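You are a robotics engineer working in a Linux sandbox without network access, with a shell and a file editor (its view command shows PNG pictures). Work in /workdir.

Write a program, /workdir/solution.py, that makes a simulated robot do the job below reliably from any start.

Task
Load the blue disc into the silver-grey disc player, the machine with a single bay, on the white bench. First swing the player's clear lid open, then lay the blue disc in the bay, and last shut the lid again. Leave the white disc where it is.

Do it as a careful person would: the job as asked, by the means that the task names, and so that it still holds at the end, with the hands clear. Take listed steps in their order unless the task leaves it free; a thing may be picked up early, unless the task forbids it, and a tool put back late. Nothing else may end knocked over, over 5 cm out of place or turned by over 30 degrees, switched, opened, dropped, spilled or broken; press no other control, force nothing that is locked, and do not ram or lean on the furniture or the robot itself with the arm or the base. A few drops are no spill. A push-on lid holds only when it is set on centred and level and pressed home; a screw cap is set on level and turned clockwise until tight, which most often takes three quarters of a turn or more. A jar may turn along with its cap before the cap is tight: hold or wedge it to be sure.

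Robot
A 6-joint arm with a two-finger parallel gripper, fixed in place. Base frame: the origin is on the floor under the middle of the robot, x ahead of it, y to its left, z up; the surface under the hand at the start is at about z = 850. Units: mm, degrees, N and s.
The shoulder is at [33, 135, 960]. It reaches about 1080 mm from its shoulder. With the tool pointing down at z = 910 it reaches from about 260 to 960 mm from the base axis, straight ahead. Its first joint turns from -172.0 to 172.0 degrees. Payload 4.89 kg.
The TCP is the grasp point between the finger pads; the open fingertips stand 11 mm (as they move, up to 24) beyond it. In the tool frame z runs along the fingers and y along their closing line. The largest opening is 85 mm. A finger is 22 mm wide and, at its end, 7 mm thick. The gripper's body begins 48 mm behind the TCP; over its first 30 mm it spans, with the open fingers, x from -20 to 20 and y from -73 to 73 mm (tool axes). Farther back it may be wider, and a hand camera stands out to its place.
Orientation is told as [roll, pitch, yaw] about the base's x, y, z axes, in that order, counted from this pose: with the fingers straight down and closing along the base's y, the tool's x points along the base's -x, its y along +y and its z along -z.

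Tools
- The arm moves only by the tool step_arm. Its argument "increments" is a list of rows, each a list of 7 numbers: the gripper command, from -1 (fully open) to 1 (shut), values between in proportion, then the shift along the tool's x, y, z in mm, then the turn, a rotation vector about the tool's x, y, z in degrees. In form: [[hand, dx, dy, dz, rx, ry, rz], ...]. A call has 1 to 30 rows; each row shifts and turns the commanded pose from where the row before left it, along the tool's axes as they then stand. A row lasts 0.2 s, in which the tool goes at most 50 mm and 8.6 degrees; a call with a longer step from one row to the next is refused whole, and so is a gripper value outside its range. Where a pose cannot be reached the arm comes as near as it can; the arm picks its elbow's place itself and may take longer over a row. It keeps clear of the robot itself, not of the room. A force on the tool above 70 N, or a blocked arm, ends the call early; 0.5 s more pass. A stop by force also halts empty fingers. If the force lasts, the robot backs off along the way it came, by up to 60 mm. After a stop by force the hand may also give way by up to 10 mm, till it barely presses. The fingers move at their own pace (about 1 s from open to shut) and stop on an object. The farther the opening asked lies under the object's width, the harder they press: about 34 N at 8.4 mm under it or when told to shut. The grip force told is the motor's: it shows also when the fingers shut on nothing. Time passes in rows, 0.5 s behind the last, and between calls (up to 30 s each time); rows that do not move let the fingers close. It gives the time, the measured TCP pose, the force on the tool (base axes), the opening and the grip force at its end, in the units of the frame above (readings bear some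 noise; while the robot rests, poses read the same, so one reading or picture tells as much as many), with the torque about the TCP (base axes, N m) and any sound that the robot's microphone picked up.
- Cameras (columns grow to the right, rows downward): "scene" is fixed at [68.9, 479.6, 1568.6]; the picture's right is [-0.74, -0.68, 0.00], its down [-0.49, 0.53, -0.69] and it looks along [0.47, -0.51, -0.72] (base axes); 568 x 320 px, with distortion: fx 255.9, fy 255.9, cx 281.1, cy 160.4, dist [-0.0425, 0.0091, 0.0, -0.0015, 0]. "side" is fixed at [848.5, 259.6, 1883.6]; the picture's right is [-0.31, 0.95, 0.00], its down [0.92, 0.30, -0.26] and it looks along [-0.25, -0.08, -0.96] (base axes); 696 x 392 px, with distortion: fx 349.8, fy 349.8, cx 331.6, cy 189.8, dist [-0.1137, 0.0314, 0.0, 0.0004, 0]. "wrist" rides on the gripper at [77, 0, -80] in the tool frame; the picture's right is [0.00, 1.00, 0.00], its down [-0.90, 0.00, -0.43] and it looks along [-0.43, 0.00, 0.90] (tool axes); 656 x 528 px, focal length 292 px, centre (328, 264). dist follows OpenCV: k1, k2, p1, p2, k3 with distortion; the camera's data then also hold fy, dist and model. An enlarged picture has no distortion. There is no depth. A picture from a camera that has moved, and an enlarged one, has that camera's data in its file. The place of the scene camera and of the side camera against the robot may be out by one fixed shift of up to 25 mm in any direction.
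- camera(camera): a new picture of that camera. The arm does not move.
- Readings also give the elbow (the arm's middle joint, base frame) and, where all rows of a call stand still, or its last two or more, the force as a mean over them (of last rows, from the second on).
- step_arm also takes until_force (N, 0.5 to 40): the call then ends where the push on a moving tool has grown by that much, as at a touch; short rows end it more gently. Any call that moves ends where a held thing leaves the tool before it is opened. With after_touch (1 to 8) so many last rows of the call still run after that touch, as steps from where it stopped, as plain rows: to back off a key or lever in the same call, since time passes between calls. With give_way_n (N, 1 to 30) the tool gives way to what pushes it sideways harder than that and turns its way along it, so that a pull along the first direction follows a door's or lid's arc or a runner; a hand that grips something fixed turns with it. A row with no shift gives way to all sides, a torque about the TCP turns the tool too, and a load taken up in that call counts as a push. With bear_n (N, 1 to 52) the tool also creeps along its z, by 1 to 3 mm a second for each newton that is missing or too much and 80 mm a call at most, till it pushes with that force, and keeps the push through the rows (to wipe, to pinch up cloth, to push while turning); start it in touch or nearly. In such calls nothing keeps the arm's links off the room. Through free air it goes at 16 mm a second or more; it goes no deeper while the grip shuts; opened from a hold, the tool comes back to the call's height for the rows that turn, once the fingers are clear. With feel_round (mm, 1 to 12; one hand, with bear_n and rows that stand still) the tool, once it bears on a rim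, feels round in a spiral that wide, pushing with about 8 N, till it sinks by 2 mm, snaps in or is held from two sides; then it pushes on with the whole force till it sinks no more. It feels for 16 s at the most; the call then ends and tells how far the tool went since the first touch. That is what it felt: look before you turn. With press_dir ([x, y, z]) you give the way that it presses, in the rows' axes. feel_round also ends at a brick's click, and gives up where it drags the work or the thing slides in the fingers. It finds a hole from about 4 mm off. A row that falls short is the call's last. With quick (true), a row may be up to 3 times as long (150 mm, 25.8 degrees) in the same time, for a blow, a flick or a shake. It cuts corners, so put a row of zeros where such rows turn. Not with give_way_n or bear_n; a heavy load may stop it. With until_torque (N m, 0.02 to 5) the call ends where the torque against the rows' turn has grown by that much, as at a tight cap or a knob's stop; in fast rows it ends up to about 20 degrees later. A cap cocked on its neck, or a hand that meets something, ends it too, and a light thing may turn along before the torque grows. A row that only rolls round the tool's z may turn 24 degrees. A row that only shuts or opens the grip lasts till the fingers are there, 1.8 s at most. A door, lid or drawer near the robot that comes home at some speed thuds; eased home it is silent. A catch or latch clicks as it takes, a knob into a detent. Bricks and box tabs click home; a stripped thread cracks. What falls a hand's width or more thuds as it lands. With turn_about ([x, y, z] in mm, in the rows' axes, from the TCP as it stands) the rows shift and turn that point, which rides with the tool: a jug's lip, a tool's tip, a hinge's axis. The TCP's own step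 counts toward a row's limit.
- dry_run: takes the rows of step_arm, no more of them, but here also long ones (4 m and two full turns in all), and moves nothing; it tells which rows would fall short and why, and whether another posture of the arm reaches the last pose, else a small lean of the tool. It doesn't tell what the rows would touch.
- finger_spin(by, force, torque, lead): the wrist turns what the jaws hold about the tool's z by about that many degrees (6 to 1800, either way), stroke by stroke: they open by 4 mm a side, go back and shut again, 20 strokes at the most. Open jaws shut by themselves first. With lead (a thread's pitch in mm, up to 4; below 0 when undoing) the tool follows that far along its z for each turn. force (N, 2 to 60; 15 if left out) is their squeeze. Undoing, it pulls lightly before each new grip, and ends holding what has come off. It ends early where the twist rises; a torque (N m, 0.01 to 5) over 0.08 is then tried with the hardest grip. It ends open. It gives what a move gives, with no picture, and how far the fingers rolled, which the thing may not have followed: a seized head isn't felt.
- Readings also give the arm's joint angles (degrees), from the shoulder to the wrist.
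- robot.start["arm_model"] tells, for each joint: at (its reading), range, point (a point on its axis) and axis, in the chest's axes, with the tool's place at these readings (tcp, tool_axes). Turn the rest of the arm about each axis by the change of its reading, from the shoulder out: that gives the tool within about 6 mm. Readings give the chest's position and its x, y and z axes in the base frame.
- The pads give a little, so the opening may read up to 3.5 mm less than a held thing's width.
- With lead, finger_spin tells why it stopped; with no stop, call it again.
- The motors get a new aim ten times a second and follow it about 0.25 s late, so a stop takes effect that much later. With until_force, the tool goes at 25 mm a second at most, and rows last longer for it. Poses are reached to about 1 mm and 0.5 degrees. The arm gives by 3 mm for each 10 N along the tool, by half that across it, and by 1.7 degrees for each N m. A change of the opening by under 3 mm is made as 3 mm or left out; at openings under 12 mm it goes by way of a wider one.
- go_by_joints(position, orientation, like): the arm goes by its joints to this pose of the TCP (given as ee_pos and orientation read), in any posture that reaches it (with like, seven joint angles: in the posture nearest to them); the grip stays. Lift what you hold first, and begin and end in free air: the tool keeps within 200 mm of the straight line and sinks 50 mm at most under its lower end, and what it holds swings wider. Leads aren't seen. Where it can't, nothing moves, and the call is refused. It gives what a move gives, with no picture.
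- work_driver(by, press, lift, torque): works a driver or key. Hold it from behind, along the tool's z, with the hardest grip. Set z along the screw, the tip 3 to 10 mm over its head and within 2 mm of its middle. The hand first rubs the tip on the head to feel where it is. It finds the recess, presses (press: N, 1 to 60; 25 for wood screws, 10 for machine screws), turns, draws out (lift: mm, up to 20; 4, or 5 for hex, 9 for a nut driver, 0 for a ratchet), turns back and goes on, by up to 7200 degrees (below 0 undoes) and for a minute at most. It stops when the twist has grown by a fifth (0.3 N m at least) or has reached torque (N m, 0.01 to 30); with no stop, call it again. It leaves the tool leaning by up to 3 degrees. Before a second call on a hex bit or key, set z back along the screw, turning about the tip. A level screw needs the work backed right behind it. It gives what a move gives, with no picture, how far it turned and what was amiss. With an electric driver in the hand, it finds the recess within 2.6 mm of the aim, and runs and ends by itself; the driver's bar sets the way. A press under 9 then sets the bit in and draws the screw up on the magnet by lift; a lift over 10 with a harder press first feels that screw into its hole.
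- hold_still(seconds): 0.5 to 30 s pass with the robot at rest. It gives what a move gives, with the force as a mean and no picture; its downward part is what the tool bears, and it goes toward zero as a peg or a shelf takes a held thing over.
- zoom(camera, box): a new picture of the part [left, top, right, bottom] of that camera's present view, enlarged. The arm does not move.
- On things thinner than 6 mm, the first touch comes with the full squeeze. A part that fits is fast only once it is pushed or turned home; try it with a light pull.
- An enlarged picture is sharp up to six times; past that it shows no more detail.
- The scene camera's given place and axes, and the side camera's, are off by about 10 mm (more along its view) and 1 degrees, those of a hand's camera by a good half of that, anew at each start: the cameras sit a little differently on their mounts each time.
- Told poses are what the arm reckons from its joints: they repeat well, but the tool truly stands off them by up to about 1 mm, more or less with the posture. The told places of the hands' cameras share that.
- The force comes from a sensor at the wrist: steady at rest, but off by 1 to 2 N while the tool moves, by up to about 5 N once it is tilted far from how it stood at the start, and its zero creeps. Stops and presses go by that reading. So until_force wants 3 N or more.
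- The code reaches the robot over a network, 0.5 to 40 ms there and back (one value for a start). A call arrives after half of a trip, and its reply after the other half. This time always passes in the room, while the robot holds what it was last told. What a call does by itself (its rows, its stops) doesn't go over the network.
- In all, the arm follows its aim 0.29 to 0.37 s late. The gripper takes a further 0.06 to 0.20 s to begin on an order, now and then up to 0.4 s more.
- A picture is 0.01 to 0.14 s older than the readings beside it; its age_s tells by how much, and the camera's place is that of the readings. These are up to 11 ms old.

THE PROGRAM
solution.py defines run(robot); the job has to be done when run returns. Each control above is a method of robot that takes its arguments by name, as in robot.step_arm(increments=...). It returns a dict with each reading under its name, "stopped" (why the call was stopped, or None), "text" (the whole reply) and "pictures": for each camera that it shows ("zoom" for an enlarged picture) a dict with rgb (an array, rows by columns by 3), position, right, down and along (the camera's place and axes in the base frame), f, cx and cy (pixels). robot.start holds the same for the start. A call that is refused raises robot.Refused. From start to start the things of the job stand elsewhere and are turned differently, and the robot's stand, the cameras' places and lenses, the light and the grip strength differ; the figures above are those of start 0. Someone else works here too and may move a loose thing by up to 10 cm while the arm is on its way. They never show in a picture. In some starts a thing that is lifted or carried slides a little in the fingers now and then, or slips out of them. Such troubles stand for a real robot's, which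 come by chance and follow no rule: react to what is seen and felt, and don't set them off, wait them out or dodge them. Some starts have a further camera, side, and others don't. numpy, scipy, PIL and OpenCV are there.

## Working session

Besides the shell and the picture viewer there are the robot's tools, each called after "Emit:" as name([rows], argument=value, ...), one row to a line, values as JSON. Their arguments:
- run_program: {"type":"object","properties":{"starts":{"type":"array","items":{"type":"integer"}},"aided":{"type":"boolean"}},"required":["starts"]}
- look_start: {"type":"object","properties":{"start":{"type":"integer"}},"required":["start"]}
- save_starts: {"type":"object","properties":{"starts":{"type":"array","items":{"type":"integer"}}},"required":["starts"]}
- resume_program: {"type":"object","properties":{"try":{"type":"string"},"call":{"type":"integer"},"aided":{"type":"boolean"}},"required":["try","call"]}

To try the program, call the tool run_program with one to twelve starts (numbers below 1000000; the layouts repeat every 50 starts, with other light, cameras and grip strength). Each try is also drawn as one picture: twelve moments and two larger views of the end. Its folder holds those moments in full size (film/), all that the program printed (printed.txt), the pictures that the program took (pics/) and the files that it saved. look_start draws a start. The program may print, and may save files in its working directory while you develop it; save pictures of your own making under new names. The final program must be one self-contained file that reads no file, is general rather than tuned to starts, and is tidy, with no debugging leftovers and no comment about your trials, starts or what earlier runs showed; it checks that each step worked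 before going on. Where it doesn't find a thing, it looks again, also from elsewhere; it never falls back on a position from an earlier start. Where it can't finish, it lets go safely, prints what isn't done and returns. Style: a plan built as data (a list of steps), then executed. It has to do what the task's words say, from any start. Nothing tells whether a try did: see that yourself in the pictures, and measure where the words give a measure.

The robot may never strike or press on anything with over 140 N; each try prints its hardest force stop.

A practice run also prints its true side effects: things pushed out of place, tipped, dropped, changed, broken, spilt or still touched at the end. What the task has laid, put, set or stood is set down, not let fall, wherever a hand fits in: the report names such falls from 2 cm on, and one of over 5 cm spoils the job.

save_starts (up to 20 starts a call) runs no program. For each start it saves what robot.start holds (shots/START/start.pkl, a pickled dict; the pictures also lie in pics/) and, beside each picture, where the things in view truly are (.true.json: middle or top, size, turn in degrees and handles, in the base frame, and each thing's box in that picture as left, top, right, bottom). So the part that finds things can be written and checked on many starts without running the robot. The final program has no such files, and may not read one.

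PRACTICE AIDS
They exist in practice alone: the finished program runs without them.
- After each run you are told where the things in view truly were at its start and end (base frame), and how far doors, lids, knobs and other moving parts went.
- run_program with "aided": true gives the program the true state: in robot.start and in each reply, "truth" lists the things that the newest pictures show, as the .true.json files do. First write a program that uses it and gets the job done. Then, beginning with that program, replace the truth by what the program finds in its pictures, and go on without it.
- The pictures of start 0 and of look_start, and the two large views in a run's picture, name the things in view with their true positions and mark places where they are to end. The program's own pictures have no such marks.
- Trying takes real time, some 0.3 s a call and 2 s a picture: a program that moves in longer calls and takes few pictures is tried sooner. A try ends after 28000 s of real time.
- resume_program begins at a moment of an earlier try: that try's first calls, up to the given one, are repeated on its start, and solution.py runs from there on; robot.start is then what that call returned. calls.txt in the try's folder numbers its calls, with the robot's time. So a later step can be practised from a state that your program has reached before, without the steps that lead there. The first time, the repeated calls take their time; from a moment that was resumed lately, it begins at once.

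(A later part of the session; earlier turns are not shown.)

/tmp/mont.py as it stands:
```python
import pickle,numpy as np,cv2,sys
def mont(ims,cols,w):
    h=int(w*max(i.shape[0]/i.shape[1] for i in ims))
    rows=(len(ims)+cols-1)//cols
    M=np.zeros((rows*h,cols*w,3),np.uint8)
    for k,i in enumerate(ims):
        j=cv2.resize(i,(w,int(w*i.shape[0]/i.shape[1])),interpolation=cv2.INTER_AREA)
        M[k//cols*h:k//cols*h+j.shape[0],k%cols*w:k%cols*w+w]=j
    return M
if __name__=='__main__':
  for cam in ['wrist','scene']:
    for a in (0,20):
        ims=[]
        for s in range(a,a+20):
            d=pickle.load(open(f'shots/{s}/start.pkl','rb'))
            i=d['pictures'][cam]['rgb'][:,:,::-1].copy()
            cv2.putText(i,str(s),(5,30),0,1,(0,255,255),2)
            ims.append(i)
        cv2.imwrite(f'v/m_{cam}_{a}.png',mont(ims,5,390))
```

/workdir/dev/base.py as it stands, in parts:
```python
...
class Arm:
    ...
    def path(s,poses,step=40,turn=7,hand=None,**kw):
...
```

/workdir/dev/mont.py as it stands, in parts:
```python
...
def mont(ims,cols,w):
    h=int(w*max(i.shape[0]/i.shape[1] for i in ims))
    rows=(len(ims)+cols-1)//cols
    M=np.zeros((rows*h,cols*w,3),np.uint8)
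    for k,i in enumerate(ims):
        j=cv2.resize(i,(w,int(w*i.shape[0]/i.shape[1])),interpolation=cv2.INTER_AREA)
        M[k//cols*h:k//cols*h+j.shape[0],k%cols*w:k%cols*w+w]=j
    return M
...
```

```bash
cd /workdir && ls && ls runs && cat dev/base.py && cat dev/e2.py && cat dev/geo.py dev/mont.py
```

```text
dev
pics
runs
shots
solution.py
start0
v
002_start1
004_start1
005_start1
006_start1
007_start1
008_start1
009_start1
010_start1
011_start1
012_start0
012_start2
012_start3
012_start4
012_start5
012_start6
import numpy as np, cv2, pickle
from scipy.spatial.transform import Rotation as Rot
R0=np.diag([-1.,1.,-1.])
def rpy2R(o): return Rot.from_euler('xyz',o,degrees=True).as_matrix()@R0
def R2rpy(R): return Rot.from_matrix(R@R0).as_euler('xyz',degrees=True)
def rot(axis,deg):
    a=np.asarray(axis,float); return Rot.from_rotvec(a/np.linalg.norm(a)*np.radians(deg)).as_matrix()
Z=np.array([0,0,1.]); U=np.array([1,-1,0])/2**.5; V=np.array([1,1,0])/2**.5
def B(u,v,z): return U*u+V*v+Z*z
def toB(p): p=np.asarray(p,float); return np.round([p@U,p@V,p[2]],1)
class Arm:
    def __init__(s,robot):
        s.r=robot; s.hand=-1; s.upd(robot.start); s.sync()
    def sync(s): s.cp,s.cR=s.p.copy(),s.R.copy()
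    def upd(s,d):
        s.d=d; s.p=np.array(d['ee_pos'],float); s.R=rpy2R(d['orientation']); return d
    def rows(s,poses,step=40,turn=7,hand=None):
        rows=[];p,R=s.cp,s.cR
        h=s.hand if hand is None else hand
        for q,Q in poses:
            q=np.asarray(q,float)
            rv=Rot.from_matrix(R.T@Q).as_rotvec()
            n=max(1,int(np.ceil(max(np.linalg.norm(q-p)/step,np.degrees(np.linalg.norm(rv))/turn))))
            d=(q-p)/n
            for i in range(n):
                rows.append([h,*(R.T@d),*np.degrees(rv/n)]); R=R@Rot.from_rotvec(rv/n).as_matrix()
            p=q
        return [[float(x) for x in r] for r in rows]
    def path(s,poses,step=40,turn=7,hand=None,**kw):
        if hand is not None: s.hand=hand
        rows=s.rows(poses,step,turn)
        for i in range(0,len(rows),30):
            d=s.upd(s.r.step_arm(increments=rows[i:i+30],**kw))
            if d['stopped']: print('STOP',d['stopped']); s.sync(); return d
        s.cp,s.cR=np.array(poses[-1][0],float),poses[-1][1]
        if np.linalg.norm(s.cp-s.p)>8: print('OFF',d['text']); s.sync()
        return d
    def move(s,p,R=None,**kw): return s.path([(p,s.cR if R is None else R)],**kw)
    def grip(s,h,n=1):
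        s.hand=h; return s.upd(s.r.step_arm(increments=[[h,0,0,0,0,0,0]]*n))
    def say(s,t=''):
        d=s.d; print(t,'t',d['time_s'],'uvz',toB(s.p),'err',toB(s.p-s.cp),np.degrees(Rot.from_matrix(s.R@s.cR.T).as_rotvec()).round(1),'F',toB(d['ft_force']),'T',np.round([np.dot(d['wrist_torque'],a) for a in (U,V,Z)],2),'gap',d['finger_gap'],'gf',d['grip_force'],'J',[int(x) for x in d['joint angles']],[(k,d[k]) for k in d if 'sound' in k or 'hear' in k])
    def snap(s,name,cam='wrist',box=None):
        d=s.r.zoom(camera=cam,box=box) if box else s.r.camera(camera=cam)
        p=d['pictures']['zoom' if box else cam]
        pickle.dump(p,open(name+'.pkl','wb')); cv2.imwrite(name+'.png',p['rgb'][:,:,::-1]); return p
def down(yaw): return rot(Z,yaw)@R0
def frame(z,y):
    z=np.asarray(z,float);z=z/np.linalg.norm(z); y=np.asarray(y,float); y=y-z*(y@z); y/=np.linalg.norm(y); return np.c_[np.cross(y,z),y,z]
def hd(psi): return V*np.cos(np.radians(psi))+U*np.sin(np.radians(psi))
def side(psi,th):
    h=hd(psi); c,s=np.cos(np.radians(th)),np.sin(np.radians(th))
    return frame(h*c-Z*s,h*s+Z*c)
def tipoff(g): return 11+np.sqrt(57.5**2-(g/2-5.5)**2)-44
def cmd(g): return float(np.clip(1-2*g/85,-1,1))
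def proj(p,X):
    d=np.asarray(X,float)-p['position']; z=d@p['along']
    return np.stack([p['cx']+p['f']*(d@p['right'])/z,p['cy']+p['f']*(d@p['down'])/z],-1)
def zs(a,name,X,k,cam='wrist'):
    p=a.r.camera(camera=cam)['pictures'][cam]; H,W=p['rgb'].shape[:2]; c=proj(p,X); w,h=W/2/k,H/2/k
    c=np.clip(c,[w,h],[W-w,H-h])
    return a.snap(name,cam,box=[int(c[0]-w),int(c[1]-h),int(c[0]+w),int(c[1]+h)])
def truth(a,name,cams=('side',)):
    for c in cams:
        for t in a.r.camera(camera=c).get('truth',[]):
            if t['name']==name: return t
def tell(a,name='master disc'):
    t=truth(a,name,('side','scene','wrist'))
    if t: print('   TRUE',name,toB(t['centre']),{k:t[k] for k in ('tilt','now','foot_top_z','yaw') if k in t})
    else: print('   TRUE',name,'unseen')
    return t
LOG={}
def shot(a,name,box=None):
    d=a.r.zoom(camera='wrist',box=box) if box else a.r.camera(camera='wrist')
    p=dict(d['pictures']['zoom' if box else 'wrist']); p['truth']=d.get('truth'); p['tp']=a.p; p['tR']=a.R; p['gap']=a.d['finger_gap']
    pickle.dump(p,open(name+'.pkl','wb'))
    return {t['name']:t for t in (d.get('truth') or [])}
def tr(a,name,key='centre'):
    t=truth(a,name,('wrist','side','scene')); return np.array(t[key]) if t else None
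def lidpose(bay,ang,r=165,n=1,back=0):
    hinge=bay+V*79.2+Z*25
    tip=hinge+rot(U,-ang)@(-V*r+Z*n)
    R=rot(U,50-8*ang/100)@down(45)
    return tip-R[:,2]*(tipoff(43)+back),R
def run(robot):
    a=Arm(robot)
    T={t['name']:t for t in robot.start['truth']}
    bay=np.array(T['player bay']['top']); d0=np.array(T['master disc']['centre'])
    a.move([430,80,1280],rot([0,1,0],-20)@down(0)); a.say('survey'); shot(a,'survey')
    az=np.degrees(np.arctan2(d0[1],d0[0])); rad=np.array([d0[0],d0[1],0]); rad/=np.linalg.norm(rad); lat=np.cross(Z,rad)
    for k,(yaw,h,r,l) in enumerate([(0,300,-30,0),(90,280,-30,0),(90,150,0,0),(0,150,0,90),(0,150,0,-90),(-90,150,0,0),(-90,280,-30,0)]):
        a.move(d0+Z*h+rad*r+lat*l,down(az+yaw),turn=8.5,step=48); a.say(f'cal{k}'); T=shot(a,f'cal{k}')
        if 'master disc' in T: print('   disc',toB(T['master disc']['centre']))
    a.move(bay-V*70+Z*210,rot(U,12)@down(45),turn=8.5,step=48); a.say('look'); shot(a,'look0')
    a.path([lidpose(bay+Z*60,0,back=40),lidpose(bay,0,back=30)],hand=cmd(64)); a.say(); shot(a,'pre')
    a.move(*lidpose(bay,0),step=8,until_force=6); a.say()
    a.grip(cmd(39),3); a.say('grip')
    a.path([lidpose(bay,x) for x in np.linspace(0,97,25)[1:]],until_force=15); a.say('up')
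    a.grip(cmd(64),2)
    a.move(*lidpose(bay,97,back=70)); shot(a,'opened')
    a.move(bay-V*70+Z*210,rot(U,12)@down(45),hand=-1); a.say('look'); shot(a,'look1')
    EDGE=bay@V-440
    d=tr(a,'master disc')
    ustar=np.clip(d@U,max(330,bay@U-130),min(620,bay@U+220))
    for k in range(8):
        a.move(d+V*40+Z*140,down(45),hand=1); T=shot(a,f'disc{k}')
        d=np.array(T['master disc']['centre']) if 'master disc' in T else tr(a,'master disc')
        print('   disc',toB(d))
        if abs(d@U-ustar)>25: goal=B(ustar,d@V,851)
        elif d@V-EDGE>27: goal=B(d@U,EDGE+21,851)
        else: break
        p=d+V*20
        a.move(p+Z*(24+8))
        a.move(p+Z*(24-6),step=2,until_force=4)
        a.path([(a.cp-Z*3.3,a.cR),(a.cp-Z*3.3+(goal-d),a.cR)],step=6); a.say('drag')
        a.move(a.cp+Z*20); d=goal
    psi=-22; h=hd(psi); reach=71
    tcp=d-h*reach-Z*0.4
    a.path([(tcp+Z*190-h*20,side(psi,80)),(tcp+Z*100-h*40,side(psi,30)),(tcp-h*40,side(psi,0))],hand=cmd(25),turn=8.5); a.say('before')
    a.move(tcp,step=8,until_force=4); a.say('in')
    a.grip(1,2); a.say('grip')
    def inhand(t):
        c=tr(a,'master disc'); print(t,'INHAND',None if c is None else (a.R.T@(c-a.p)).round(1),a.d['finger_gap'],a.d['stopped'])
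        if a.d['stopped']: print(a.d['text'])
        return c
    inhand('grip'); shot(a,'held0',[262,120,394,226])
    a.path([(tcp+Z*40,side(psi,0)),(tcp+Z*95+V*30,side(psi,12))],step=15,turn=4); inhand('lift'); shot(a,'held1',[262,120,394,226])
    psi=-47; h=hd(psi); th=24
    def pose(rim,th,g):
        R=side(psi,th); return rim-R[:,2]*(reach-60)+R[:,1]*g/2,R
    far=bay+h*59+Z*1
    def rim(al): return far-h*120*np.cos(np.radians(al))+Z*120*np.sin(np.radians(al))
    a.path([pose(rim(th)+Z*45-V*200,th,0),pose(rim(th)+Z*45,th,0)],step=25,turn=4); a.say('over'); c=inhand('over'); shot(a,'over'); shot(a,'held2',[262,120,394,226])
    if a.d['finger_gap']<0.6:
        print('LOST',toB(c) if c is not None else None); return
    def rel():
        t=truth(a,'master disc',('wrist','side','scene')); d=np.array(t['centre'])-bay
        print('      disc along %.1f across %.1f z %.1f tilt %s'%(d@h,d@np.cross(h,Z),d[2],t['tilt']),t['foot_top_z'])
    a.path([pose(rim(th)+Z*1,th,0)],step=8,until_force=4); a.say('down'); inhand('down');  shot(a,'held3',[262,120,394,226])
    a.path([pose(rim(th)+Z*1,th,13)],hand=cmd(15)); a.grip(a.hand,2); a.say('loose')
    a.path([pose(rim(18),38,15)],step=5,turn=3,until_force=4); a.say('low'); shot(a,'loose'); rel()
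    a.path([pose(rim(12),48,15)],step=3,turn=3,until_force=4); a.say('low'); rel()
    a.path([(a.cp-a.cR[:,2]*18-h*2,a.cR)],step=3); 
    a.move(a.cp-a.cR[:,2]*50,step=20); a.say('back'); rel()
    a.move(bay-V*70+Z*210,rot(U,12)@down(45),hand=-1); a.say('look'); shot(a,'look2')
    a.move(bay-V*10+Z*130,down(45)); a.say('look'); shot(a,'look3')
    a.path([(bay-V*70+Z*230,rot(U,20)@down(45)),lidpose(bay,97,back=50)],hand=cmd(64)); shot(a,'preshut')
    a.move(*lidpose(bay,97),step=8,until_force=6); a.say()
    a.grip(cmd(39),3); a.say('grip')
    a.path([lidpose(bay,x) for x in np.r_[np.linspace(97,5,24)[1:],3,1.5,0,-1]],until_force=12); a.say('shut'); print(a.d['text'])
    a.grip(cmd(64),2)
    a.move(*lidpose(bay,0,back=70))
    a.move(bay-V*70+Z*210,rot(U,12)@down(45),hand=-1); a.say('look'); shot(a,'look4')
import sys; sys.path.insert(0,'/workdir/dev')
from base import *
def L(f): return pickle.load(open(f,'rb'))
def ray(p,x,y):
    d=p['along']+p['right']*(x-p['cx'])/p['f']+p['down']*(y-p['cy'])/p['f']; return d/np.linalg.norm(d)
def onz(p,x,y,z):
    d=ray(p,x,y); return p['position']+d*(z-p['position'][2])/d[2]
def tri(*obs):
    A=np.zeros((3,3));b=np.zeros(3)
    for p,x,y in obs:
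        d=ray(p,x,y);M=np.eye(3)-np.outer(d,d);A+=M;b+=M@p['position']
    X=np.linalg.solve(A,b)
    return X,[round(float(np.linalg.norm(np.cross(ray(p,x,y),X-p['position']))),1) for p,x,y in obs]
def proj(p,X):
    d=np.asarray(X,float)-p['position']; z=d@p['along']
    return np.stack([p['cx']+p['f']*(d@p['right'])/z,p['cy']+p['f']*(d@p['down'])/z],-1)
import cv2,sys,numpy as np
def mont(ims,cols,w):
    h=int(w*max(i.shape[0]/i.shape[1] for i in ims))
    rows=(len(ims)+cols-1)//cols
    M=np.zeros((rows*h,cols*w,3),np.uint8)
    for k,i in enumerate(ims):
        j=cv2.resize(i,(w,int(w*i.shape[0]/i.shape[1])),interpolation=cv2.INTER_AREA)
        M[k//cols*h:k//cols*h+j.shape[0],k%cols*w:k%cols*w+w]=j
    return M
if __name__=='__main__':
    out,cols,w=sys.argv[1],int(sys.argv[2]),int(sys.argv[3])
    cv2.imwrite(out,mont([cv2.imread(f) for f in sys.argv[4:]],cols,w))
```

```bash
cd /workdir && for s in 4 5 6; do echo == $s; cat runs/012_start$s/printed.txt; ls runs/012_start$s runs/012_start$s/film; done; cat runs/012_start4/calls.txt
```

```text
== 4
survey t 1.3 uvz [ 246.9  360.2 1280.1] err [-0.6 -0.4  0.1] [ 0.3 -0.1 -0.1] F [-0.  1.  0.] T [-0.15  0.01 -0.04] gap 85.3 gf 0.1 J [-11, -27, 0, 97, 89, 85, -10] []
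cal0 t 2.7 uvz [ 314.   433.3 1151. ] err [-0.1  0.1  0. ] [-0.   0.1 -0.2] F [-0.3  0.1  0. ] T [-0.01 -0.06  0.  ] gap 85.3 gf 0.1 J [-6, -4, 0, 93, 88, 90, -15] []
   disc [331.6 457.5 851. ]
cal1 t 5.6 uvz [ 314.5  433.7 1131.7] err [0.4 0.5 0.7] [0.1 0.2 0.1] F [ 0.   0.3 -0.2] T [-0.04  0.01 -0.01] gap 85.3 gf 0.1 J [-6, -4, 0, 96, 91, 90, -105] []
   disc [331.6 457.5 851. ]
cal2 t 6.8 uvz [ 331.6  457.9 1001.2] err [-0.1  0.4  0.2] [0.  0.4 0. ] F [-0.1  0.1  0.5] T [ 0.   -0.03  0.  ] gap 85.3 gf 0.1 J [-5, 3, 0, 107, 110, 90, -104] []
   disc [331.6 457.5 851. ]
cal3 t 9.7 uvz [ 258.7  510.2 1001.9] err [-0.  -0.1  0.9] [ 0.  -0.1  0. ] F [-0.1  0.1  0. ] T [ 0.   -0.03  0.  ] gap 85.3 gf 0.0 J [5, 4, 0, 106, 111, 90, -3] []
   disc [331.6 457.5 851. ]
cal4 t 11.3 uvz [ 405.   404.4 1001.1] err [ 0.5 -0.3  0.1] [ 0.1 -0.1  0.1] F [-0.5  0.8  0.2] T [-0.13 -0.06 -0.01] gap 85.3 gf 0.1 J [-15, 3, 0, 107, 111, 89, -24] []
   disc [331.6 457.5 851. ]
cal5 t 14.2 uvz [ 330.9  457.9 1001.9] err [-0.7  0.4  0.9] [-0.2 -0.  -0.3] F [-1.1  0.7  0.7] T [-0.08 -0.14 -0.01] gap 85.3 gf 0.2 J [-5, 3, 0, 108, 111, 90, 76] []
   disc [331.6 457.5 851. ]
cal6 t 15.4 uvz [ 313.6  433.  1131.1] err [-0.4 -0.2  0.1] [-0.1 -0.1 -0.3] F [-0.2  0.8  0.3] T [-0.11 -0.01 -0.01] gap 85.3 gf 0.1 J [-6, -4, 0, 96, 91, 90, 75] []
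   disc [331.6 457.5 851. ]
look t 19.1 uvz [ 349.5  715.2 1120.8] err [0.2 0.3 0.8] [-0.2 -0.1  0.2] F [0.2 0.9 0.8] T [-0.14  0.03 -0.01] gap 85.3 gf 0.1 J [7, 26, 0, 63, 99, 83, -36] []
 t 21.4 uvz [349.  659.2 970. ] err [-0.3  0.1  0.4] [-0.1  0.  -0.2] F [2.1 0.6 3.1] T [-0.4   0.23  0.22] gap 64.5 gf 0.1 J [-5, 22, 0, 114, 174, 54, -37] []
 t 23.2 uvz [349.5 682.3 950.9] err [0.2 0.2 0.6] [-0.1  0.1 -0.2] F [0.7 1.  2.1] T [-0.31  0.11  0.08] gap 64.5 gf 0.0 J [-3, 27, 0, 111, 177, 55, -35] []
grip t 25.6 uvz [349.5 682.2 951. ] err [0.1 0.2 0.7] [-0.1  0.  -0.2] F [0.6 1.2 2.1] T [-0.19  0.13 -0.3 ] gap 43.9 gf 19.7 J [-3, 27, 0, 111, 177, 55, -35] []
up t 37.5 uvz [ 349.4  869.4 1118.7] err [ 0.1 -0.9  3.6] [ 0.3 -0.4  0. ] F [2.5 0.8 6.9] T [-0.38  0.11 -0.02] gap 43.9 gf 20.4 J [9, 36, 0, 63, 136, 66, -27] []
look t 42.5 uvz [ 349.7  715.  1120.9] err [0.4 0.1 0.9] [ 0.3 -0.1  0.1] F [0.  1.6 0.3] T [-0.21  0.03  0.  ] gap 85.3 gf 0.1 J [7, 26, 0, 63, 99, 82, -36] []
   disc [331.6 457.5 851. ]
STOP stopped in row 6: the force on the tool changed by as much as was asked; the commanded pose now lies on the row's line, as far along as the tool got
drag t 51.6 uvz [332.1 388.5 874.7] err [0.5 2.3 3.1] [ 0.2 -0.2 -0. ] F [-0.8  2.8 10.5] T [0.04 0.01 0.  ] gap 0.0 gf 22.8 J [-12, 5, 0, 127, 133, 89, -57] []
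   disc [335.2 377.6 851. ]
STOP stopped in row 6: the force on the tool changed by as much as was asked; the commanded pose now lies on the row's line, as far along as the tool got
drag t 57.8 uvz [335.7 387.4 874.9] err [0.1 1.4 3.2] [ 0.  -0.1 -0. ] F [0.1 3.3 8.3] T [-0.13 -0.04  0.01] gap 0.0 gf 23.1 J [-12, 5, 0, 126, 133, 89, -57] []
   disc [335.2 367.7 851. ]
before t 64.2 uvz [376.  265.2 850.2] err [-0.8  0.5 -0.4] [ 0.1  0.2 -0.2] F [ 0.1 -2.3  3.4] T [-0.42 -0.1  -0.11] gap 24.7 gf 0.0 J [-63, 34, 0, 121, 66, 40, -89] []
in t 66.5 uvz [361.1 301.9 850.1] err [-0.6 -0.  -0.5] [-0.1  0.1 -0.2] F [-0.7 -2.1  1.9] T [-0.22 -0.02 -0.21] gap 24.7 gf 0.1 J [-59, 33, 0, 123, 67, 36, -89] []
grip t 68.1 uvz [361.2 301.8 850.4] err [-0.6 -0.1 -0.2] [ 0.   0.1 -0.2] F [-0.6 -2.   3.7] T [-0.18 -0.06 -0.21] gap 1.3 gf 25.8 J [-59, 34, 0, 123, 67, 36, -89] []
grip INHAND [-0.3  0.6 70.9] 1.3 None
lift INHAND [  1.4 -28.   75.2] 1.3 None
STOP stopped in row 17: the held thing left the tool; the commanded pose is now the measured one
over t 74.4 uvz [ 394.6  744.2 1008.2] err [0. 0. 0.] [0. 0. 0.] F [-0.1 -2.3  2.7] T [-0.06 -0.18 -0.25] gap 0.0 gf 26.6 J [-8, 41, 0, 68, 87, 26, -24] [('heard', 'click, click')]
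over INHAND [ 172.  -127.5   16.4] 0.0 stopped in row 17: the held thing left the tool; the commanded pose is now the measured one
time_s: 74.4
ee_pos: [805.2, 247.2, 1008.2]
orientation: [66.0, 0.3, 2.1]
ft_force: [-1.7, -1.6, 2.7]
wrist_torque: [-0.17, -0.09, -0.25]
finger_gap: 0.0
grip_force: 26.6
joint angles: [-8.2, 41.5, 0.0, 68.5, 87.8, 26.1, -24.1]
elbow: [338.9, -33.1, 1279.0]
joints allow a turn about the tool's z of: [200.0, -150.0]
chest position: [-0.2, 0.0, 960.1]
chest axes: [[1.0, 0.0, 0.0001], [0.0, 1.0, 0.0], [-0.0001, 0.0, 1.0]]
heard: click, click
stopped in row 17: the held thing left the tool; the commanded pose is now the measured one
LOST [304.1 592.6 886. ]
runs/012_start4:
cal0.pkl
cal1.pkl
cal2.pkl
cal3.pkl
cal4.pkl
cal5.pkl
cal6.pkl
calls.txt
disc0.pkl
disc1.pkl
disc2.pkl
film
film.png
held0.pkl
held1.pkl
held2.pkl
look0.pkl
look1.pkl
opened.pkl
over.pkl
pics
pre.pkl
printed.txt
solution.py
survey.pkl

runs/012_start4/film:
00_0s.png
01_6s.png
02_11s.png
03_19s.png
04_26s.png
05_38s.png
06_45s.png
07_52s.png
08_58s.png
09_64s.png
10_70s.png
11_75s.png
== 5
survey t 1.3 uvz [ 247.2  360.8 1279.9] err [-0.3  0.1 -0.1] [-0.2  0.  -0.2] F [ 0.6 -0.1 -0.2] T [0.06 0.11 0.04] gap 85.2 gf 0.0 J [-10, -27, 0, 97, 89, 86, -10] []
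cal0 t 3.5 uvz [ 558.5  357.5 1150.4] err [ 0.4 -0.4 -0.6] [ 0.   0.  -0.3] F [ 0.2 -0.1  0.4] T [ 0.02  0.02 -0.02] gap 85.2 gf 0.1 J [-26, 13, 0, 73, 87, 90, -13] []
   disc [583.4 374.1 851. ]
cal1 t 6.3 uvz [ 558.1  357.6 1130.7] err [ 0.  -0.3 -0.3] [-0.1 -0.2  0.1] F [-0.1  0.3  0.4] T [-0.04 -0.02 -0.01] gap 85.2 gf 0.0 J [-26, 13, 0, 77, 90, 90, -104] []
   disc [583.4 374.1 851. ]
cal2 t 7.5 uvz [ 583.6  373.4 1001.4] err [ 0.2 -0.6  0.4] [-0.1  0.   0. ] F [0.1 0.5 0.6] T [-0.08 -0.   -0.01] gap 85.2 gf 0.0 J [-25, 20, 0, 87, 107, 90, -103] []
   disc [583.4 374.1 851. ]
cal3 t 10.4 uvz [ 535.4  450.  1000.8] err [ 0.6  0.2 -0.2] [-0.4  0.1 -0.3] F [0.1 0.  0.4] T [ 0.01 -0.01  0.  ] gap 85.2 gf 0.0 J [-17, 20, 0, 86, 107, 90, -4] []
   disc [583.4 374.1 851. ]
cal4 t 12.7 uvz [ 632.4  298.8 1001.4] err [0.4 0.5 0.4] [-0.2  0.  -0.1] F [ 0.   0.6 -0.1] T [-0.07 -0.03 -0.02] gap 85.2 gf 0.1 J [-33, 21, 0, 85, 106, 90, -21] []
   disc [583.4 374.1 851. ]
cal5 t 16.3 uvz [ 583.2  373.7 1001.5] err [-0.2 -0.4  0.5] [-0.2  0.   0. ] F [ 0.1 -0.1  0. ] T [ 0.01 -0.01 -0.02] gap 85.2 gf 0.1 J [-25, 20, 0, 87, 107, 90, 76] []
   disc [583.4 374.1 851. ]
cal6 t 17.6 uvz [ 558.   357.8 1131.4] err [-0.1 -0.1  0.4] [-0.2 -0.1  0. ] F [-0.4  0.4 -0.3] T [-0.05 -0.06 -0.02] gap 85.2 gf 0.0 J [-26, 13, 0, 76, 90, 90, 76] []
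   disc [583.4 374.1 851. ]
look t 21.8 uvz [ 399.2  615.  1120.2] err [-0.3 -0.1  0.2] [-0.1  0.   0.2] F [ 0.6 -0.3  0.6] T [0.04 0.08 0.02] gap 85.2 gf 0.0 J [-1, 17, 0, 75, 101, 81, -46] []
 t 24.0 uvz [399.4 559.5 969.6] err [-0.1  0.1  0. ] [ 0.1 -0.2 -0.1] F [ 1.8 -0.6  1.6] T [-0.09  0.25  0.29] gap 64.4 gf 0.2 J [-18, 16, 0, 122, 166, 46, -51] []
 t 25.8 uvz [399.8 582.2 950.1] err [ 0.3 -0.1 -0.2] [ 0.  -0.1 -0.1] F [ 1.7 -0.6  1.3] T [-0.08  0.23  0.29] gap 64.4 gf 0.1 J [-15, 20, 0, 120, 171, 48, -48] []
grip t 27.9 uvz [399.6 582.2 950.1] err [ 0.1 -0.2 -0.2] [ 0.1 -0.1 -0.1] F [ 2.3 -0.1  1.3] T [-0.02  0.32  0.16] gap 44.0 gf 19.2 J [-15, 20, 0, 120, 171, 48, -48] []
up t 39.7 uvz [ 399.5  770.2 1116.8] err [ 0.  -0.4  1.7] [ 0.  -0.2  0.1] F [ 4.9 -1.9  4.8] T [-0.13  0.36  0.36] gap 44.0 gf 19.3 J [1, 26, 0, 77, 138, 62, -35] []
look t 44.6 uvz [ 399.2  615.2 1120.4] err [-0.3 -0.   0.4] [ 0.3 -0.3  0. ] F [ 0.4 -0.2  0.9] T [-0.02  0.09  0.02] gap 85.2 gf 0.2 J [-1, 17, 0, 76, 102, 81, -46] []
   disc [583.4 374.1 851. ]
STOP stopped in row 7: the force on the tool changed by as much as was asked; the commanded pose now lies on the row's line, as far along as the tool got
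drag t 54.4 uvz [584.2 287.1 874.1] err [0.1 1.2 3. ] [ 0.1 -0.4  0.1] F [-1.1  3.  10.6] T [ 0.01  0.05 -0.01] gap 0.0 gf 15.4 J [-33, 22, 0, 104, 127, 89, -79] []
   disc [586.2 279.3 851. ]
STOP stopped in row 7: the force on the tool changed by as much as was asked; the commanded pose now lies on the row's line, as far along as the tool got
drag t 60.9 uvz [585.8 287.4 874.1] err [-0.1  0.9  3.3] [-0.  -0.1 -0. ] F [0.1 3.  7.3] T [-0.07  0.03 -0.02] gap 0.0 gf 14.9 J [-33, 23, 0, 103, 127, 89, -78] []
   disc [586.2 268.  851. ]
before t 67.3 uvz [628.1 164.5 850.5] err [ 0.4 -0.5 -0.1] [ 0.3  0.1 -0.2] F [2.8 1.4 2.4] T [-0.28 -0.03  0.6 ] gap 24.8 gf 0.2 J [-64, 57, 0, 69, 37, 41, -90] []
in t 69.6 uvz [613.1 202.2 850.3] err [ 0.3 -0.  -0.3] [ 0.3  0.1 -0.2] F [2.9 0.8 1.8] T [-0.2   0.01  0.57] gap 24.8 gf 0.2 J [-62, 55, 0, 74, 39, 39, -90] []
grip t 71.2 uvz [613.1 202.2 850.3] err [ 0.3 -0.  -0.3] [ 0.2  0.1 -0.2] F [2.8 0.8 1.6] T [-0.19  0.02  0.57] gap 1.2 gf 17.7 J [-62, 55, 0, 74, 39, 39, -90] []
grip INHAND [ 0.6  0.6 71.1] 1.2 None
lift INHAND [-0.3  0.3 70.8] 1.2 None
over t 78.1 uvz [ 443.7  644.1 1009.1] err [-0.2  0.3 -0.2] [0.2 0.  0.2] F [ 1.6 -0.1  2.2] T [-0.25 -0.07  0.24] gap 1.2 gf 18.3 J [-17, 37, 0, 71, 72, 30, -40] []
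over INHAND [ 0.5 -0.1 76.9] 1.2 None
down t 80.5 uvz [443.7 644.2 965.1] err [-0.2  0.4 -0.2] [0.2 0.1 0.2] F [1.7 0.3 2.5] T [-0.28 -0.05  0.36] gap 1.2 gf 18.1 J [-17, 40, 0, 74, 77, 30, -40] []
down INHAND [ 0.5  1.2 77.4] 1.2 None
loose t 82.9 uvz [442.  645.2 970.5] err [ 0.1 -0.4 -0.7] [0.2 0.  0.2] F [1.4 0.6 2.1] T [-0.25 -0.03  0.33] gap 14.8 gf 0.2 J [-16, 39, 0, 74, 77, 30, -40] []
low t 84.5 uvz [443.  645.  961.1] err [0.2 0.1 0.3] [ 0.3 -0.1  0.1] F [ 1.  -0.4  2.9] T [-0.24 -0.06  0.17] gap 14.8 gf 0.0 J [-14, 36, 0, 77, 93, 40, -26] []
      disc along 9.0 across -0.7 z 18.0 tilt 17 [909.0, 946.0]
low t 86.0 uvz [443.5 644.5 948.8] err [-0.   0.3 -0.3] [-0.1  0.1  0.1] F [ 1.  -0.4  2.4] T [-0.14 -0.    0.12] gap 14.8 gf 0.1 J [-12, 35, 0, 78, 100, 49, -19] []
      disc along 8.0 across -0.7 z 11.0 tilt 10 [909.0, 933.0]
back t 89.2 uvz [ 477.9  611.6 1000.1] err [-0.3 -0.2  0.4] [-0.1 -0.   0.1] F [ 0.2 -0.4  1.7] T [-0.12 -0.04  0.09] gap 14.8 gf 0.1 J [-16, 33, 0, 72, 90, 50, -23] []
      disc along 8.0 across -0.7 z 11.0 tilt 10 [909.0, 933.0]
look t 91.6 uvz [ 400.3  615.5 1120.5] err [0.8 0.3 0.5] [0.1 0.3 0.1] F [ 0.8 -0.  -0.2] T [0.01 0.13 0.03] gap 84.8 gf 0.0 J [-1, 17, 0, 75, 101, 81, -46] []
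look t 92.9 uvz [ 399.8  675.1 1040.2] err [ 0.3 -0.   0.2] [ 0.1  0.1 -0. ] F [-0.3 -0.1  0.2] T [ 0.01 -0.05 -0.02] gap 84.8 gf 0.2 J [4, 31, 0, 63, 95, 89, -40] []
 t 97.7 uvz [ 399.9  770.3 1115.3] err [ 0.4 -0.2  0.2] [-0.1  0.1 -0. ] F [ 1.3 -1.3  1.3] T [0.02 0.19 0.21] gap 64.0 gf 0.1 J [1, 26, 0, 77, 137, 62, -35] []
grip t 99.5 uvz [ 399.8  770.3 1115.5] err [ 0.3 -0.2  0.4] [-0.1  0.1 -0.1] F [ 1.4 -1.   1.1] T [0.1  0.18 0.12] gap 44.0 gf 19.6 J [1, 26, 0, 77, 137, 62, -35] []
shut t 111.7 uvz [399.3 580.2 947.8] err [-0.2 -2.2  0.4] [ 0.   0.1 -0.1] F [ 2.9 -6.7  2.3] T [-0.04  0.34  0.46] gap 44.0 gf 20.1 J [-15, 20, 0, 120, 171, 48, -48] [('heard', 'click')]
time_s: 111.7
ee_pos: [692.6, 127.9, 947.8]
orientation: [0.2, -50.0, 44.7]
ft_force: [-2.7, -6.8, 2.3]
wrist_torque: [0.21, 0.27, 0.46]
finger_gap: 44.0
grip_force: 20.1
joint angles: [-15.8, 20.7, 0.0, 120.3, 171.3, 48.0, -48.8]
elbow: [207.0, -34.0, 1358.0]
joints allow a turn about the tool's z of: [220.0, -120.0]
chest position: [-0.1, -0.1, 960.0]
chest axes: [[1.0, 0.0, 0.0001], [0.0, 1.0, 0.0001], [-0.0001, -0.0001, 1.0]]
heard: click
look t 116.3 uvz [ 399.9  614.8 1120.8] err [ 0.4 -0.4  0.8] [ 0.2  0.2 -0. ] F [ 0.4 -0.6  1. ] T [0.06 0.06 0.01] gap 85.2 gf 0.0 J [-1, 17, 0, 75, 101, 81, -46] []
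runs/012_start5:
cal0.pkl
cal1.pkl
cal2.pkl
cal3.pkl
cal4.pkl
cal5.pkl
cal6.pkl
calls.txt
disc0.pkl
disc1.pkl
disc2.pkl
film
film.png
held0.pkl
held1.pkl
held2.pkl
held3.pkl
look0.pkl
look1.pkl
look2.pkl
look3.pkl
look4.pkl
loose.pkl
opened.pkl
over.pkl
pics
pre.pkl
preshut.pkl
printed.txt
solution.py
survey.pkl

runs/012_start5/film:
00_0s.png
01_6s.png
02_22s.png
03_28s.png
04_47s.png
05_54s.png
06_67s.png
07_73s.png
08_86s.png
09_92s.png
10_112s.png
11_116s.png
== 6
survey t 1.2 uvz [ 247.4  360.7 1279.5] err [-0.1  0.1 -0.5] [-0.4  0.1 -0.2] F [-0.1 -0.1 -0.8] T [ 0.06 -0.07  0.02] gap 85.3 gf 0.1 J [-10, -27, 0, 97, 89, 86, -10] []
cal0 t 4.3 uvz [ 588.5  366.4 1151.7] err [-0.5 -0.3  0.7] [ 0.1 -0.  -0. ] F [ 0.1 -0.1 -0.3] T [ 0.02  0.01 -0.01] gap 85.3 gf 0.0 J [-26, 17, 0, 68, 85, 89, -13] []
   disc [614.5 382.5 851. ]
cal1 t 7.2 uvz [ 588.5  366.6 1131.7] err [-0.5 -0.1  0.7] [-0.1  0.1 -0.1] F [-0.1 -0.2  0.3] T [ 0.03 -0.03 -0.01] gap 85.3 gf 0.1 J [-26, 17, 0, 71, 88, 90, -103] []
   disc [614.5 382.5 851. ]
cal2 t 9.2 uvz [ 615.   382.5 1000.7] err [ 0.5 -0.1 -0.3] [-0.1  0.1 -0. ] F [-0.3 -0.   0.6] T [ 0.01 -0.05  0.  ] gap 85.3 gf 0.0 J [-25, 24, 0, 81, 105, 90, -102] []
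   disc [614.5 382.5 851. ]
cal3 t 12.1 uvz [ 567.1  459.2 1000.3] err [ 0.2  0.2 -0.7] [-0.3  0.2  0.1] F [ 0.4 -0.3  0. ] T [ 0.04  0.06 -0.01] gap 85.3 gf 0.1 J [-18, 24, 0, 80, 105, 90, -5] []
   disc [614.5 382.5 851. ]
cal4 t 13.7 uvz [ 662.1  305.5 1001.4] err [ 0.  -0.6  0.4] [ 0.   0.  -0.2] F [-0.3  0.1  0. ] T [-0.03 -0.04  0.  ] gap 85.3 gf 0.1 J [-33, 25, 0, 79, 105, 90, -20] []
   disc [614.5 382.5 851. ]
cal5 t 16.5 uvz [ 614.5  383.1 1001.2] err [-0.   0.6  0.2] [-0.1 -0.3 -0. ] F [ 0.2 -0.8  0.2] T [0.13 0.01 0.  ] gap 85.3 gf 0.0 J [-25, 24, 0, 81, 105, 89, 77] []
   disc [614.5 382.5 851. ]
cal6 t 17.7 uvz [ 588.5  366.9 1130.9] err [-0.5  0.2 -0.1] [-0.2 -0.1  0.2] F [ 0.8 -0.2 -0.2] T [ 0.02  0.11 -0.02] gap 85.3 gf 0.1 J [-26, 17, 0, 71, 89, 90, 76] []
   disc [614.5 382.5 851. ]
look t 21.9 uvz [ 398.9  664.9 1119.5] err [-0.6  0.2 -0.5] [-0.3 -0.1  0.2] F [ 0.1 -0.7 -0.6] T [ 0.11 -0.01 -0.01] gap 85.3 gf 0.0 J [1, 23, 0, 67, 100, 82, -42] []
 t 24.2 uvz [399.6 608.5 969.5] err [ 0.1 -0.4 -0.1] [0.  0.  0.1] F [-0.5 -0.9 -0.3] T [ 0.11 -0.04 -0.08] gap 64.5 gf 0.1 J [-13, 20, 0, 115, 168, 49, -45] []
 t 26.0 uvz [399.2 632.  949.5] err [-0.3  0.2 -0.8] [0.  0.2 0.1] F [-0.6 -0.7 -0.4] T [ 0.09 -0.06 -0.08] gap 64.5 gf 0.0 J [-10, 25, 0, 113, 172, 50, -43] []
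grip t 27.8 uvz [400.1 631.9 949.7] err [ 0.6  0.  -0.6] [-0.1  0.  -0.2] F [ 3.3 -0.5  0.1] T [ 0.15  0.01 -0.06] gap 43.9 gf 23.7 J [-10, 25, 0, 113, 172, 50, -43] []
up t 39.7 uvz [ 400.1  819.  1117.5] err [ 0.6 -1.1  2.4] [-0.3  0.1 -0. ] F [ 3.4 -2.1  3.4] T [ 0.01 -0.04 -0.07] gap 43.9 gf 24.7 J [4, 32, 0, 68, 135, 64, -32] []
look t 44.8 uvz [ 399.4  664.5 1119.5] err [-0.1 -0.1 -0.5] [ 0.1 -0.1  0.1] F [ 0.4  0.6 -0.1] T [-0.07  0.07  0.  ] gap 85.3 gf 0.0 J [1, 23, 0, 67, 100, 81, -42] []
   disc [614.5 382.5 851. ]
STOP stopped in row 7: the force on the tool changed by as much as was asked; the commanded pose now lies on the row's line, as far along as the tool got
drag t 54.4 uvz [615.  337.4 874.7] err [0.4 0.3 3. ] [ 0.  -0.1 -0. ] F [-0.6  3.4  9. ] T [-0.08 -0.   -0.01] gap 0.0 gf 31.7 J [-29, 28, 0, 95, 123, 89, -75] []
   disc [617.3 321.7 851. ]
STOP stopped in row 6: the force on the tool changed by as much as was asked; the commanded pose now lies on the row's line, as far along as the tool got
drag t 61.4 uvz [617.8 335.4 874.7] err [-0.3  1.2  3.1] [ 0.1 -0.2  0. ] F [0.  2.3 7.5] T [ 0.01 -0.01  0.01] gap 0.0 gf 31.9 J [-30, 28, 0, 94, 123, 90, -75] []
   disc [617.3 317.5 851. ]
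before t 67.8 uvz [659.  214.1 850.9] err [ 0.1 -0.5  0.3] [-0.1 -0.2 -0.3] F [-2.3 -0.8 -0.5] T [ 0.07  0.04 -0.43] gap 24.7 gf 0.0 J [-60, 60, 0, 63, 34, 36, -90] []
in t 70.0 uvz [643.2 251.7 850.5] err [-0.7  0.1 -0.1] [-0.  -0.1 -0.3] F [-2.1 -1.3 -0.5] T [ 0.07  0.03 -0.44] gap 24.7 gf 0.0 J [-57, 58, 0, 68, 36, 34, -90] []
grip t 71.4 uvz [643.2 251.6 850.5] err [-0.7 -0.1 -0.1] [-0.  -0.1 -0.3] F [-2.2 -1.1 -0.4] T [ 0.06  0.04 -0.46] gap 1.3 gf 34.5 J [-57, 58, 0, 68, 36, 34, -90] []
grip INHAND [ 0.6  0.5 70.4] 1.3 None
lift INHAND [ 0.1  0.2 70.5] 1.3 None
STOP stopped in row 9: the held thing left the tool; the commanded pose is now the measured one
over t 76.1 uvz [504.5 430.  990.2] err [0. 0. 0.] [0. 0. 0.] F [-1.5 -0.6 -0.6] T [ 0.09  0.01 -0.31] gap 0.0 gf 33.8 J [-37, 30, 0, 85, 60, 37, -61] []
over INHAND [  -6.4 -133.6   37.5] 0.0 stopped in row 9: the held thing left the tool; the commanded pose is now the measured one
time_s: 76.1
ee_pos: [660.8, -52.7, 990.2]
orientation: [69.5, -0.4, -5.7]
ft_force: [-1.5, 0.6, -0.6]
wrist_torque: [0.07, -0.06, -0.31]
finger_gap: 0.0
grip_force: 33.8
joint angles: [-37.8, 30.5, 0.0, 85.1, 60.9, 37.4, -61.1]
elbow: [235.0, -127.0, 1326.0]
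joints allow a turn about the tool's z of: [230.0, -110.0]
chest position: [0.1, 0.1, 960.0]
chest axes: [[1.0, 0.0001, -0.0001], [-0.0001, 1.0, -0.0001], [0.0001, 0.0001, 1.0]]
stopped in row 9: the held thing left the tool; the commanded pose is now the measured one
LOST [517.6 425.7 852. ]
runs/012_start6:
cal0.pkl
cal1.pkl
cal2.pkl
cal3.pkl
cal4.pkl
cal5.pkl
cal6.pkl
calls.txt
disc0.pkl
disc1.pkl
disc2.pkl
film
film.png
held0.pkl
held1.pkl
held2.pkl
look0.pkl
look1.pkl
opened.pkl
over.pkl
pics
pre.pkl
printed.txt
solution.py
survey.pkl

runs/012_start6/film:
00_0s.png
01_7s.png
02_14s.png
03_22s.png
04_28s.png
05_40s.png
06_51s.png
07_57s.png
08_63s.png
09_70s.png
10_76s.png
11_76s.png
1 1.3 s step_arm
2 1.3 s camera
3 2.7 s step_arm
4 2.8 s camera
5 5.6 s step_arm
6 5.6 s camera
7 6.8 s step_arm
8 6.9 s camera
9 9.7 s step_arm
10 9.7 s camera
11 11.3 s step_arm
12 11.3 s camera
13 14.2 s step_arm
14 14.2 s camera
15 15.4 s step_arm
16 15.5 s camera
17 19.1 s step_arm
18 19.1 s camera
19 21.4 s step_arm
20 21.4 s camera
21 23.2 s step_arm
22 25.6 s step_arm
23 37.5 s step_arm
24 39.8 s step_arm
25 40.8 s step_arm
26 40.8 s camera
27 42.5 s step_arm
28 42.5 s camera
29 42.5 s camera
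30 44.5 s step_arm
31 44.6 s camera
32 45.8 s step_arm
33 47.5 s step_arm
34 51.6 s step_arm
35 52.4 s step_arm
36 53.6 s step_arm
37 53.6 s camera
38 54.8 s step_arm
39 56.5 s step_arm
40 57.8 s step_arm
41 58.6 s step_arm
42 59.8 s step_arm
43 59.8 s camera
44 64.2 s step_arm
45 66.5 s step_arm
46 68.1 s step_arm
47 68.1 s camera
48 68.2 s zoom
49 70.4 s step_arm
50 70.4 s camera
51 70.5 s zoom
52 74.4 s step_arm
53 74.5 s camera
54 74.5 s camera
55 74.5 s zoom
```

```bash
cd /workdir && cat > dev/pk2png.py <<'E'
import sys,pickle,cv2
sys.path.insert(0,'/workdir/dev')
from mont import mont
out,cols,w=sys.argv[1],int(sys.argv[2]),int(sys.argv[3])
cv2.imwrite(out,mont([pickle.load(open(f,'rb'))['rgb'][:,:,::-1].copy() for f in sys.argv[4:]],cols,w))
E
python3 dev/pk2png.py v/a.png 3 500 runs/012_start4/held{0,1,2}.pkl runs/012_start5/held{0,1,2}.pkl runs/012_start6/held{0,1,2}.pkl
```

```text
(no output)
```

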